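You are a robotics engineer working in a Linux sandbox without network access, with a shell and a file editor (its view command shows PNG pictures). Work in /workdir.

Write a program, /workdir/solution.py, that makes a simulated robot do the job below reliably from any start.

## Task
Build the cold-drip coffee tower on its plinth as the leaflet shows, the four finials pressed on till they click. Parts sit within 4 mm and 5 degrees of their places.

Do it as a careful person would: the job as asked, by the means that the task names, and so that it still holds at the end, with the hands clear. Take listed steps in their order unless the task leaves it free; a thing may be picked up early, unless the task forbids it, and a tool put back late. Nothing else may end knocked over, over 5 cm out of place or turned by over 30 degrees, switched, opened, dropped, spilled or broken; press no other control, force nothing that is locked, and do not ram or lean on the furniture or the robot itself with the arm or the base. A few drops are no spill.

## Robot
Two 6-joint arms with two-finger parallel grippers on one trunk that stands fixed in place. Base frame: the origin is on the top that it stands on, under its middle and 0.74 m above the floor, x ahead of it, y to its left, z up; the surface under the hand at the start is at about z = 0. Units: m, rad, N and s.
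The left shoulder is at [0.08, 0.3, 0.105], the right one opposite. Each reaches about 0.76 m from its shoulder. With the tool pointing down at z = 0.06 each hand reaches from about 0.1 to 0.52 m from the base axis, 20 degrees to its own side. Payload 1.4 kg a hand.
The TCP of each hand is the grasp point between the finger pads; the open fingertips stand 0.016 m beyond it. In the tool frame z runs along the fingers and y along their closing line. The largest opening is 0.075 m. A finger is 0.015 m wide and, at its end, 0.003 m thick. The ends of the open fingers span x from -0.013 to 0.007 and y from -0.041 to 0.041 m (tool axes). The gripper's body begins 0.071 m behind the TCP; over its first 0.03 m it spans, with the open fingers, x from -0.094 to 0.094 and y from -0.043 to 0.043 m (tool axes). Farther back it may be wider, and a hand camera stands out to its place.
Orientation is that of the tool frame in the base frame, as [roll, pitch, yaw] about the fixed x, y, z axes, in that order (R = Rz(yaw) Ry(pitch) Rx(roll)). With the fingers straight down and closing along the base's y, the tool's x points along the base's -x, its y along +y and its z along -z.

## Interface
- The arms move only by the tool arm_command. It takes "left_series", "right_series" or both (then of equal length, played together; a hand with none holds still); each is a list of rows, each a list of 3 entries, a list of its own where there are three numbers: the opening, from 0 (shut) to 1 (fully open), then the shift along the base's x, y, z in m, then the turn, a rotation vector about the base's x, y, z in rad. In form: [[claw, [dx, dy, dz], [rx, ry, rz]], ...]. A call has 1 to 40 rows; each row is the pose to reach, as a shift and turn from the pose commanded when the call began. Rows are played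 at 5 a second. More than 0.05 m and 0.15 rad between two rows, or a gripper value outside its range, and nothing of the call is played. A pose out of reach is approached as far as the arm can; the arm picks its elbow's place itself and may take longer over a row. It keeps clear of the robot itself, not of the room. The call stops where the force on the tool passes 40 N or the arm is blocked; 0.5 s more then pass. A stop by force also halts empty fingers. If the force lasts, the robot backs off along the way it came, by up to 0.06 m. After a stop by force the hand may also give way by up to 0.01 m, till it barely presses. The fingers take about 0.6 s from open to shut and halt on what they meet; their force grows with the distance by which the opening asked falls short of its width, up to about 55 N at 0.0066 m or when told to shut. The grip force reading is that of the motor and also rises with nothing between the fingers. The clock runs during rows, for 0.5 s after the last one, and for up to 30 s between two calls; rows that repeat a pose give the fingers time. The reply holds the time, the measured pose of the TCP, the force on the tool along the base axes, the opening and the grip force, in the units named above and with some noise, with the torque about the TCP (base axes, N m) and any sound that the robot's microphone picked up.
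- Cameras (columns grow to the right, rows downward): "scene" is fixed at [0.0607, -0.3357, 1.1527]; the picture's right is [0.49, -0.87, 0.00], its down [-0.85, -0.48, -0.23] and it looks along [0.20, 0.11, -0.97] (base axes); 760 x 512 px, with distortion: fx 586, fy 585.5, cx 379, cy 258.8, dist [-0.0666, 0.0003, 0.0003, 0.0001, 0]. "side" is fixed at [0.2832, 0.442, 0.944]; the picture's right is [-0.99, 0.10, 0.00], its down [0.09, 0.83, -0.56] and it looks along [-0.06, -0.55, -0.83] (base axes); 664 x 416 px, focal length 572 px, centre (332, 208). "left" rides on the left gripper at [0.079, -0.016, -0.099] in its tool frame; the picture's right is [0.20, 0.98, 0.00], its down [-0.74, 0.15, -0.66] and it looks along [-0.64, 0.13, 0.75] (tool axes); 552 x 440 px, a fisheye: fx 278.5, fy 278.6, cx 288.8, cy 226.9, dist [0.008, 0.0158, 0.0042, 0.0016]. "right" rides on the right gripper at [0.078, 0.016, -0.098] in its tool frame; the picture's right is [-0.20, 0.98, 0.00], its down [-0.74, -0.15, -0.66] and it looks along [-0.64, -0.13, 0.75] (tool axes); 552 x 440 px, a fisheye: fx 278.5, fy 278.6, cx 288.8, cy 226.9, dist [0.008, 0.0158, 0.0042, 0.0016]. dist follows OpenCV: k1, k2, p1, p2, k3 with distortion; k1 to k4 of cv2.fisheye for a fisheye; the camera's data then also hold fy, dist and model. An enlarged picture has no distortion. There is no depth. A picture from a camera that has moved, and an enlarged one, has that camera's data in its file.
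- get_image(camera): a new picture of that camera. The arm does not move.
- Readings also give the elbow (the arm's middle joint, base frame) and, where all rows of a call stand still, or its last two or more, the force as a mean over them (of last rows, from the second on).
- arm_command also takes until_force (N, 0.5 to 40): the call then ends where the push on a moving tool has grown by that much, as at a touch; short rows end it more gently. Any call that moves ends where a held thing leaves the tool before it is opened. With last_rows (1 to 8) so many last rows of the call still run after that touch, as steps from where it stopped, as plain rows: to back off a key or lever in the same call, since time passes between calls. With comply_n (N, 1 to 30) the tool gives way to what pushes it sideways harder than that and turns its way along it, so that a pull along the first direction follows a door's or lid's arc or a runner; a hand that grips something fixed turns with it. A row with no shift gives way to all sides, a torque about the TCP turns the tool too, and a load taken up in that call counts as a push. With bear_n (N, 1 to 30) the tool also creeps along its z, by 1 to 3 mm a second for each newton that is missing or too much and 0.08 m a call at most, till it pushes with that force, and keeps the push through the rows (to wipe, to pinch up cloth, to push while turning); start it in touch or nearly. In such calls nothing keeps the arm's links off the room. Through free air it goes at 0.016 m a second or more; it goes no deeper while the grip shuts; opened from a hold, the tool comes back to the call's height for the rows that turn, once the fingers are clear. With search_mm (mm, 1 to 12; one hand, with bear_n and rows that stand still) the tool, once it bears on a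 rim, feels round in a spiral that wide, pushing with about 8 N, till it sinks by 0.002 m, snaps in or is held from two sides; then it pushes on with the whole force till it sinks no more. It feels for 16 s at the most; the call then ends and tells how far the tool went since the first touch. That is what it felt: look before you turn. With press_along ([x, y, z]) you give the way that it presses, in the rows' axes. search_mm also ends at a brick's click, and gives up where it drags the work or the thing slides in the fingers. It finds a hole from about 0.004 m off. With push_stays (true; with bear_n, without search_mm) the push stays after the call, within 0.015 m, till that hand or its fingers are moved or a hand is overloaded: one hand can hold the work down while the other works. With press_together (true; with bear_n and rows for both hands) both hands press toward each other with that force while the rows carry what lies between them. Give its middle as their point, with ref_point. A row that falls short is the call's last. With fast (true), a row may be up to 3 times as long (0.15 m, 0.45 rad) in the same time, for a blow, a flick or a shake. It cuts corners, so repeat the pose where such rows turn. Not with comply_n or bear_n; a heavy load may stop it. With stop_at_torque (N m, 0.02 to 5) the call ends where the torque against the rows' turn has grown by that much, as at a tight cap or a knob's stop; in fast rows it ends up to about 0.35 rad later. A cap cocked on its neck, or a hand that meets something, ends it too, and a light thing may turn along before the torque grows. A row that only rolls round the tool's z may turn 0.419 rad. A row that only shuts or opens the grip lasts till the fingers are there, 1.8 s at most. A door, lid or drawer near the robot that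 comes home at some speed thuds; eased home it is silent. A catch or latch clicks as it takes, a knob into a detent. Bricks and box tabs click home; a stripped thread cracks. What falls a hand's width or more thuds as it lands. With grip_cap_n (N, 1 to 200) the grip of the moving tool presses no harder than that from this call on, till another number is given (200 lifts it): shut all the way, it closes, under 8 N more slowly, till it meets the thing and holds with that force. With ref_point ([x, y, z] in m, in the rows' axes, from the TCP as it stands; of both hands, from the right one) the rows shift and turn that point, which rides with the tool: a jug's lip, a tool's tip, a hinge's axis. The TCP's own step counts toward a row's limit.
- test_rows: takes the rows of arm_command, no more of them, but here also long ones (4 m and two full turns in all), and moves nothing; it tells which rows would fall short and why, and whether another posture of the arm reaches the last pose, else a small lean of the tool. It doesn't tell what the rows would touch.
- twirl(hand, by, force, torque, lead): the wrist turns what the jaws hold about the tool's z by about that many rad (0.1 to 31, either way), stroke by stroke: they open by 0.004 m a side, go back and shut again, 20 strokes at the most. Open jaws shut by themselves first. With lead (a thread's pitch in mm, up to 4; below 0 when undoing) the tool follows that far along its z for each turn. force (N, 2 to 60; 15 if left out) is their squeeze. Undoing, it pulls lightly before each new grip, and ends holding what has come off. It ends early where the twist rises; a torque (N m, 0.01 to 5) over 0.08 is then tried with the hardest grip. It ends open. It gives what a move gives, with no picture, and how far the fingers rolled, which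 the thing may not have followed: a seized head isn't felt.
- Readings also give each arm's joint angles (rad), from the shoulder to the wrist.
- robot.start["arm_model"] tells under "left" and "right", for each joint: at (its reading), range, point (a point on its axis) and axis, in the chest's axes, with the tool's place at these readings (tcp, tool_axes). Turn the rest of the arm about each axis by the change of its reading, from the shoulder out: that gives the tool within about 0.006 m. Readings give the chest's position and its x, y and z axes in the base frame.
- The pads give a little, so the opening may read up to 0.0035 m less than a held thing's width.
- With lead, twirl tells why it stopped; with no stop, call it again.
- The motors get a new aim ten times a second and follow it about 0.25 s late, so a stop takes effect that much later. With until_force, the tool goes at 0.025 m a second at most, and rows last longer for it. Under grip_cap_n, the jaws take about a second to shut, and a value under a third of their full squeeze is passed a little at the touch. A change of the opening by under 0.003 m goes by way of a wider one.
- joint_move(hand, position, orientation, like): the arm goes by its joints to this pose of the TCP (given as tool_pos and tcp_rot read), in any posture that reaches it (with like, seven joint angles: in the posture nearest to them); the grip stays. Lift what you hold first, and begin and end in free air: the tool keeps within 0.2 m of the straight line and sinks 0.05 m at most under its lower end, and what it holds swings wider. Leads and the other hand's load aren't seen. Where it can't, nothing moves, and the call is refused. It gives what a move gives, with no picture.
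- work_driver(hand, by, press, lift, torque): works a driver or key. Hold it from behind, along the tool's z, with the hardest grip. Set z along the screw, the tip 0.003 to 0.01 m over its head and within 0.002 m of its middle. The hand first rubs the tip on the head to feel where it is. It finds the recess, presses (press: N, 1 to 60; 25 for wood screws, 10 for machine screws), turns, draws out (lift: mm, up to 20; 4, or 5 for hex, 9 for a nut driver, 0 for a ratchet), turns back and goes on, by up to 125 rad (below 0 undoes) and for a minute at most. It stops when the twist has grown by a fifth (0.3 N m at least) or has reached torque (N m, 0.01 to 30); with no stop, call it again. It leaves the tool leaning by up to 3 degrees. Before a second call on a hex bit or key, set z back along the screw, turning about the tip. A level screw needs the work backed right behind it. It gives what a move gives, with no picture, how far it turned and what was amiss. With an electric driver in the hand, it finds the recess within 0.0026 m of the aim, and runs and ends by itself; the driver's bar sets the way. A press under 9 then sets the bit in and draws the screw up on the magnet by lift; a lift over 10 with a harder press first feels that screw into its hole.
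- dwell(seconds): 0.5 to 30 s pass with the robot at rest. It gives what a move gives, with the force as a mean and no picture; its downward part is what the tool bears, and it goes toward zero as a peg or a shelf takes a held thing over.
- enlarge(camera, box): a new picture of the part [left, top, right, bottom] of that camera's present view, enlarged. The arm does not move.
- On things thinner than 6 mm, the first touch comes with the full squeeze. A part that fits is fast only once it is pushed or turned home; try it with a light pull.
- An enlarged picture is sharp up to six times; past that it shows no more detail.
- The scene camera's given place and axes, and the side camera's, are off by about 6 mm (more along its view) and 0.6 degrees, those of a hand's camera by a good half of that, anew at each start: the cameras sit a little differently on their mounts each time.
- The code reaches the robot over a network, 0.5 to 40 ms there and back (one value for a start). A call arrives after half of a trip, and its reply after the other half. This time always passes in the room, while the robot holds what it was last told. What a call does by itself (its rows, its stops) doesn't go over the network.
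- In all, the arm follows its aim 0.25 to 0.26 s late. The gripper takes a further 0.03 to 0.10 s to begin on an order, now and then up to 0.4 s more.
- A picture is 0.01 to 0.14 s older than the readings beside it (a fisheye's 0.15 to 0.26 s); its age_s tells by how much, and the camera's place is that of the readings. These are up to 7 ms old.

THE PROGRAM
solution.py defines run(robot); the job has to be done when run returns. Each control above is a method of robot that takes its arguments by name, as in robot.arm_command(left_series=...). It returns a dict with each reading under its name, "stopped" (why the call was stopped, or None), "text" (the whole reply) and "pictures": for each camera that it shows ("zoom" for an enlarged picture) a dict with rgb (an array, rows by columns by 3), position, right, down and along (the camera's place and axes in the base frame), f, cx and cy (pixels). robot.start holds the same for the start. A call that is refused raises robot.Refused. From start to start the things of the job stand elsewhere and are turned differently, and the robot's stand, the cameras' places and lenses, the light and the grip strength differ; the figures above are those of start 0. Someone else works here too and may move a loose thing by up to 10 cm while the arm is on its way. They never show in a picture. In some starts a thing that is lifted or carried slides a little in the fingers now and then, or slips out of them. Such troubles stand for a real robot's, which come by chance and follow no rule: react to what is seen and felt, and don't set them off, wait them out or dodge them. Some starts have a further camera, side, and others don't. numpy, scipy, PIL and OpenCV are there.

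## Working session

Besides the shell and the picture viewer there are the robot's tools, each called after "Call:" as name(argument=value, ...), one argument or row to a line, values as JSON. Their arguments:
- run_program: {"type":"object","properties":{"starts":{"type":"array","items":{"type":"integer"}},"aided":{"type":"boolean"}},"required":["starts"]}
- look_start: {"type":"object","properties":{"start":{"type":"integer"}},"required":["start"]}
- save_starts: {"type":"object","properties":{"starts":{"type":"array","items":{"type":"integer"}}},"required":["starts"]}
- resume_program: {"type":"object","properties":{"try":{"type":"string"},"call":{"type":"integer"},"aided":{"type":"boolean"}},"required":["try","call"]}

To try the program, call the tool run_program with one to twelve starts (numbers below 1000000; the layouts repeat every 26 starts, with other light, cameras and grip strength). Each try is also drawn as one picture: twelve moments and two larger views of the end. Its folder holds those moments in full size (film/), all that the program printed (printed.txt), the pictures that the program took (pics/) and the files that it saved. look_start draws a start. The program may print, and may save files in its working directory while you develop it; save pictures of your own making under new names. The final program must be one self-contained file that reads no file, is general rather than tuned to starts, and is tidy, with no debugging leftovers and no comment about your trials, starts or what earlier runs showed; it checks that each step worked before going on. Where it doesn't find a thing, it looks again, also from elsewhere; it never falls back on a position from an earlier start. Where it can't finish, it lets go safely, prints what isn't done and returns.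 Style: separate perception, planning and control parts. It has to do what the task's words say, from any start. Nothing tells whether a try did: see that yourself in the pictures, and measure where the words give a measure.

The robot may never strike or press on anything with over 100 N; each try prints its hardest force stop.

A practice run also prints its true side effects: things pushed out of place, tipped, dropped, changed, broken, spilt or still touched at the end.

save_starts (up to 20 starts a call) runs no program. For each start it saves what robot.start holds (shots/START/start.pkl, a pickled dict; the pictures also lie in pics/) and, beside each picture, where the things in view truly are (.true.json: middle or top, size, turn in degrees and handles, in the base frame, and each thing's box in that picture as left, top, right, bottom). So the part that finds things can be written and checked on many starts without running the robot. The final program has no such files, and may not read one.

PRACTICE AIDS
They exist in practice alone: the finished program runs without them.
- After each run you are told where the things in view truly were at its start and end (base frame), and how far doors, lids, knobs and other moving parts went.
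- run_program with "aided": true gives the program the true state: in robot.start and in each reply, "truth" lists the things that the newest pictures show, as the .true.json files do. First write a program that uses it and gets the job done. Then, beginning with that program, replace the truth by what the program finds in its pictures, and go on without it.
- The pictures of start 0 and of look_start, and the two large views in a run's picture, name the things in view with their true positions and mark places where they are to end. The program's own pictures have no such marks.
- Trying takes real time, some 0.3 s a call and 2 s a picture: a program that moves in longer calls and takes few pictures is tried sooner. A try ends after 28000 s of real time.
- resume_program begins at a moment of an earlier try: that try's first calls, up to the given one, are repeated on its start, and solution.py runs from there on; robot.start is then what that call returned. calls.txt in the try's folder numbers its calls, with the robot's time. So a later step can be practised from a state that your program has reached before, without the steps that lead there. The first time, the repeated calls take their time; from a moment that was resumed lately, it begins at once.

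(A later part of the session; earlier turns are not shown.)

View /workdir/v/end.png

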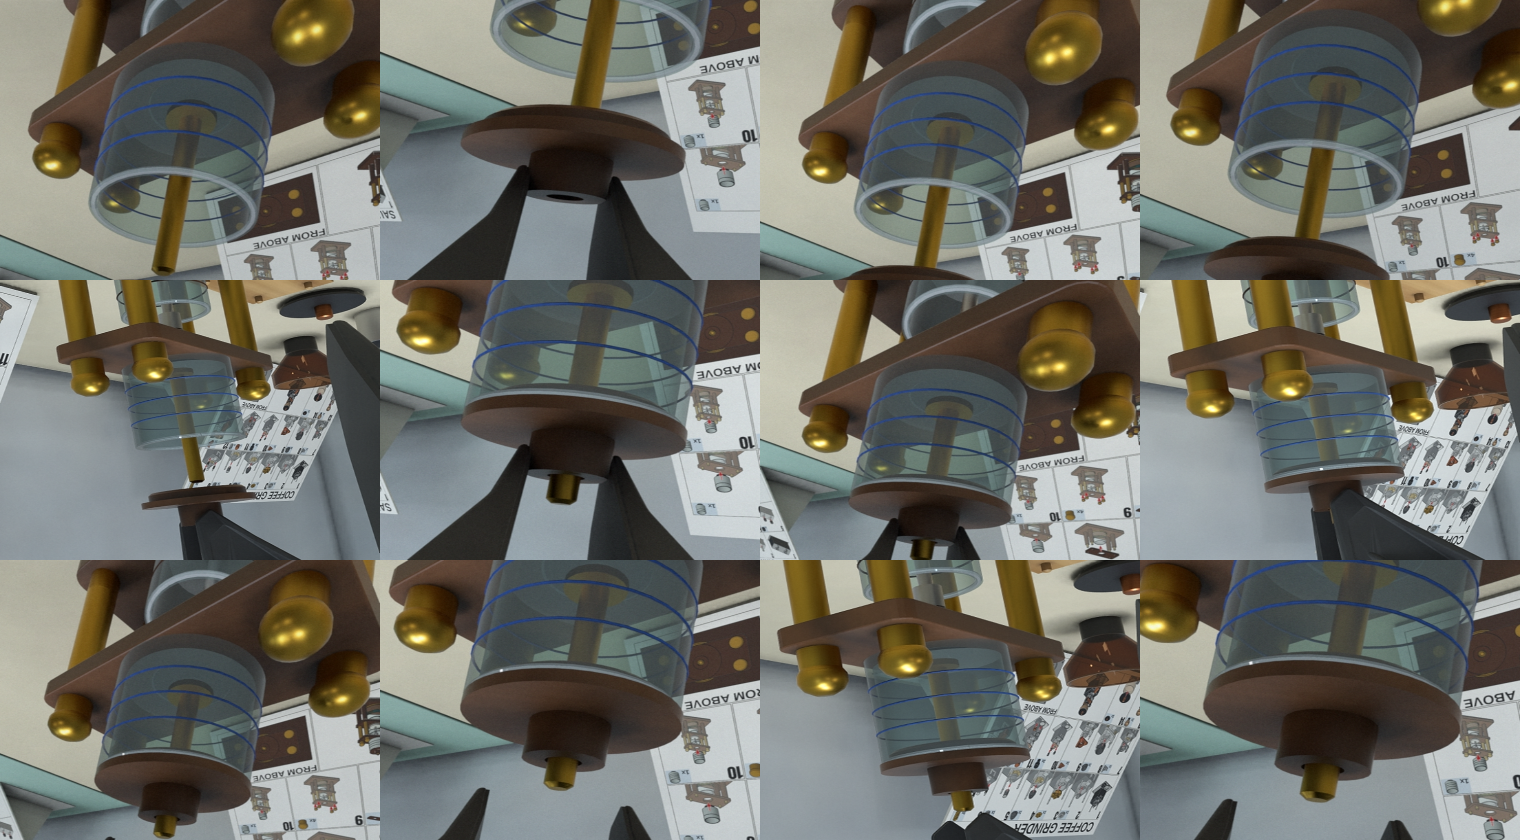

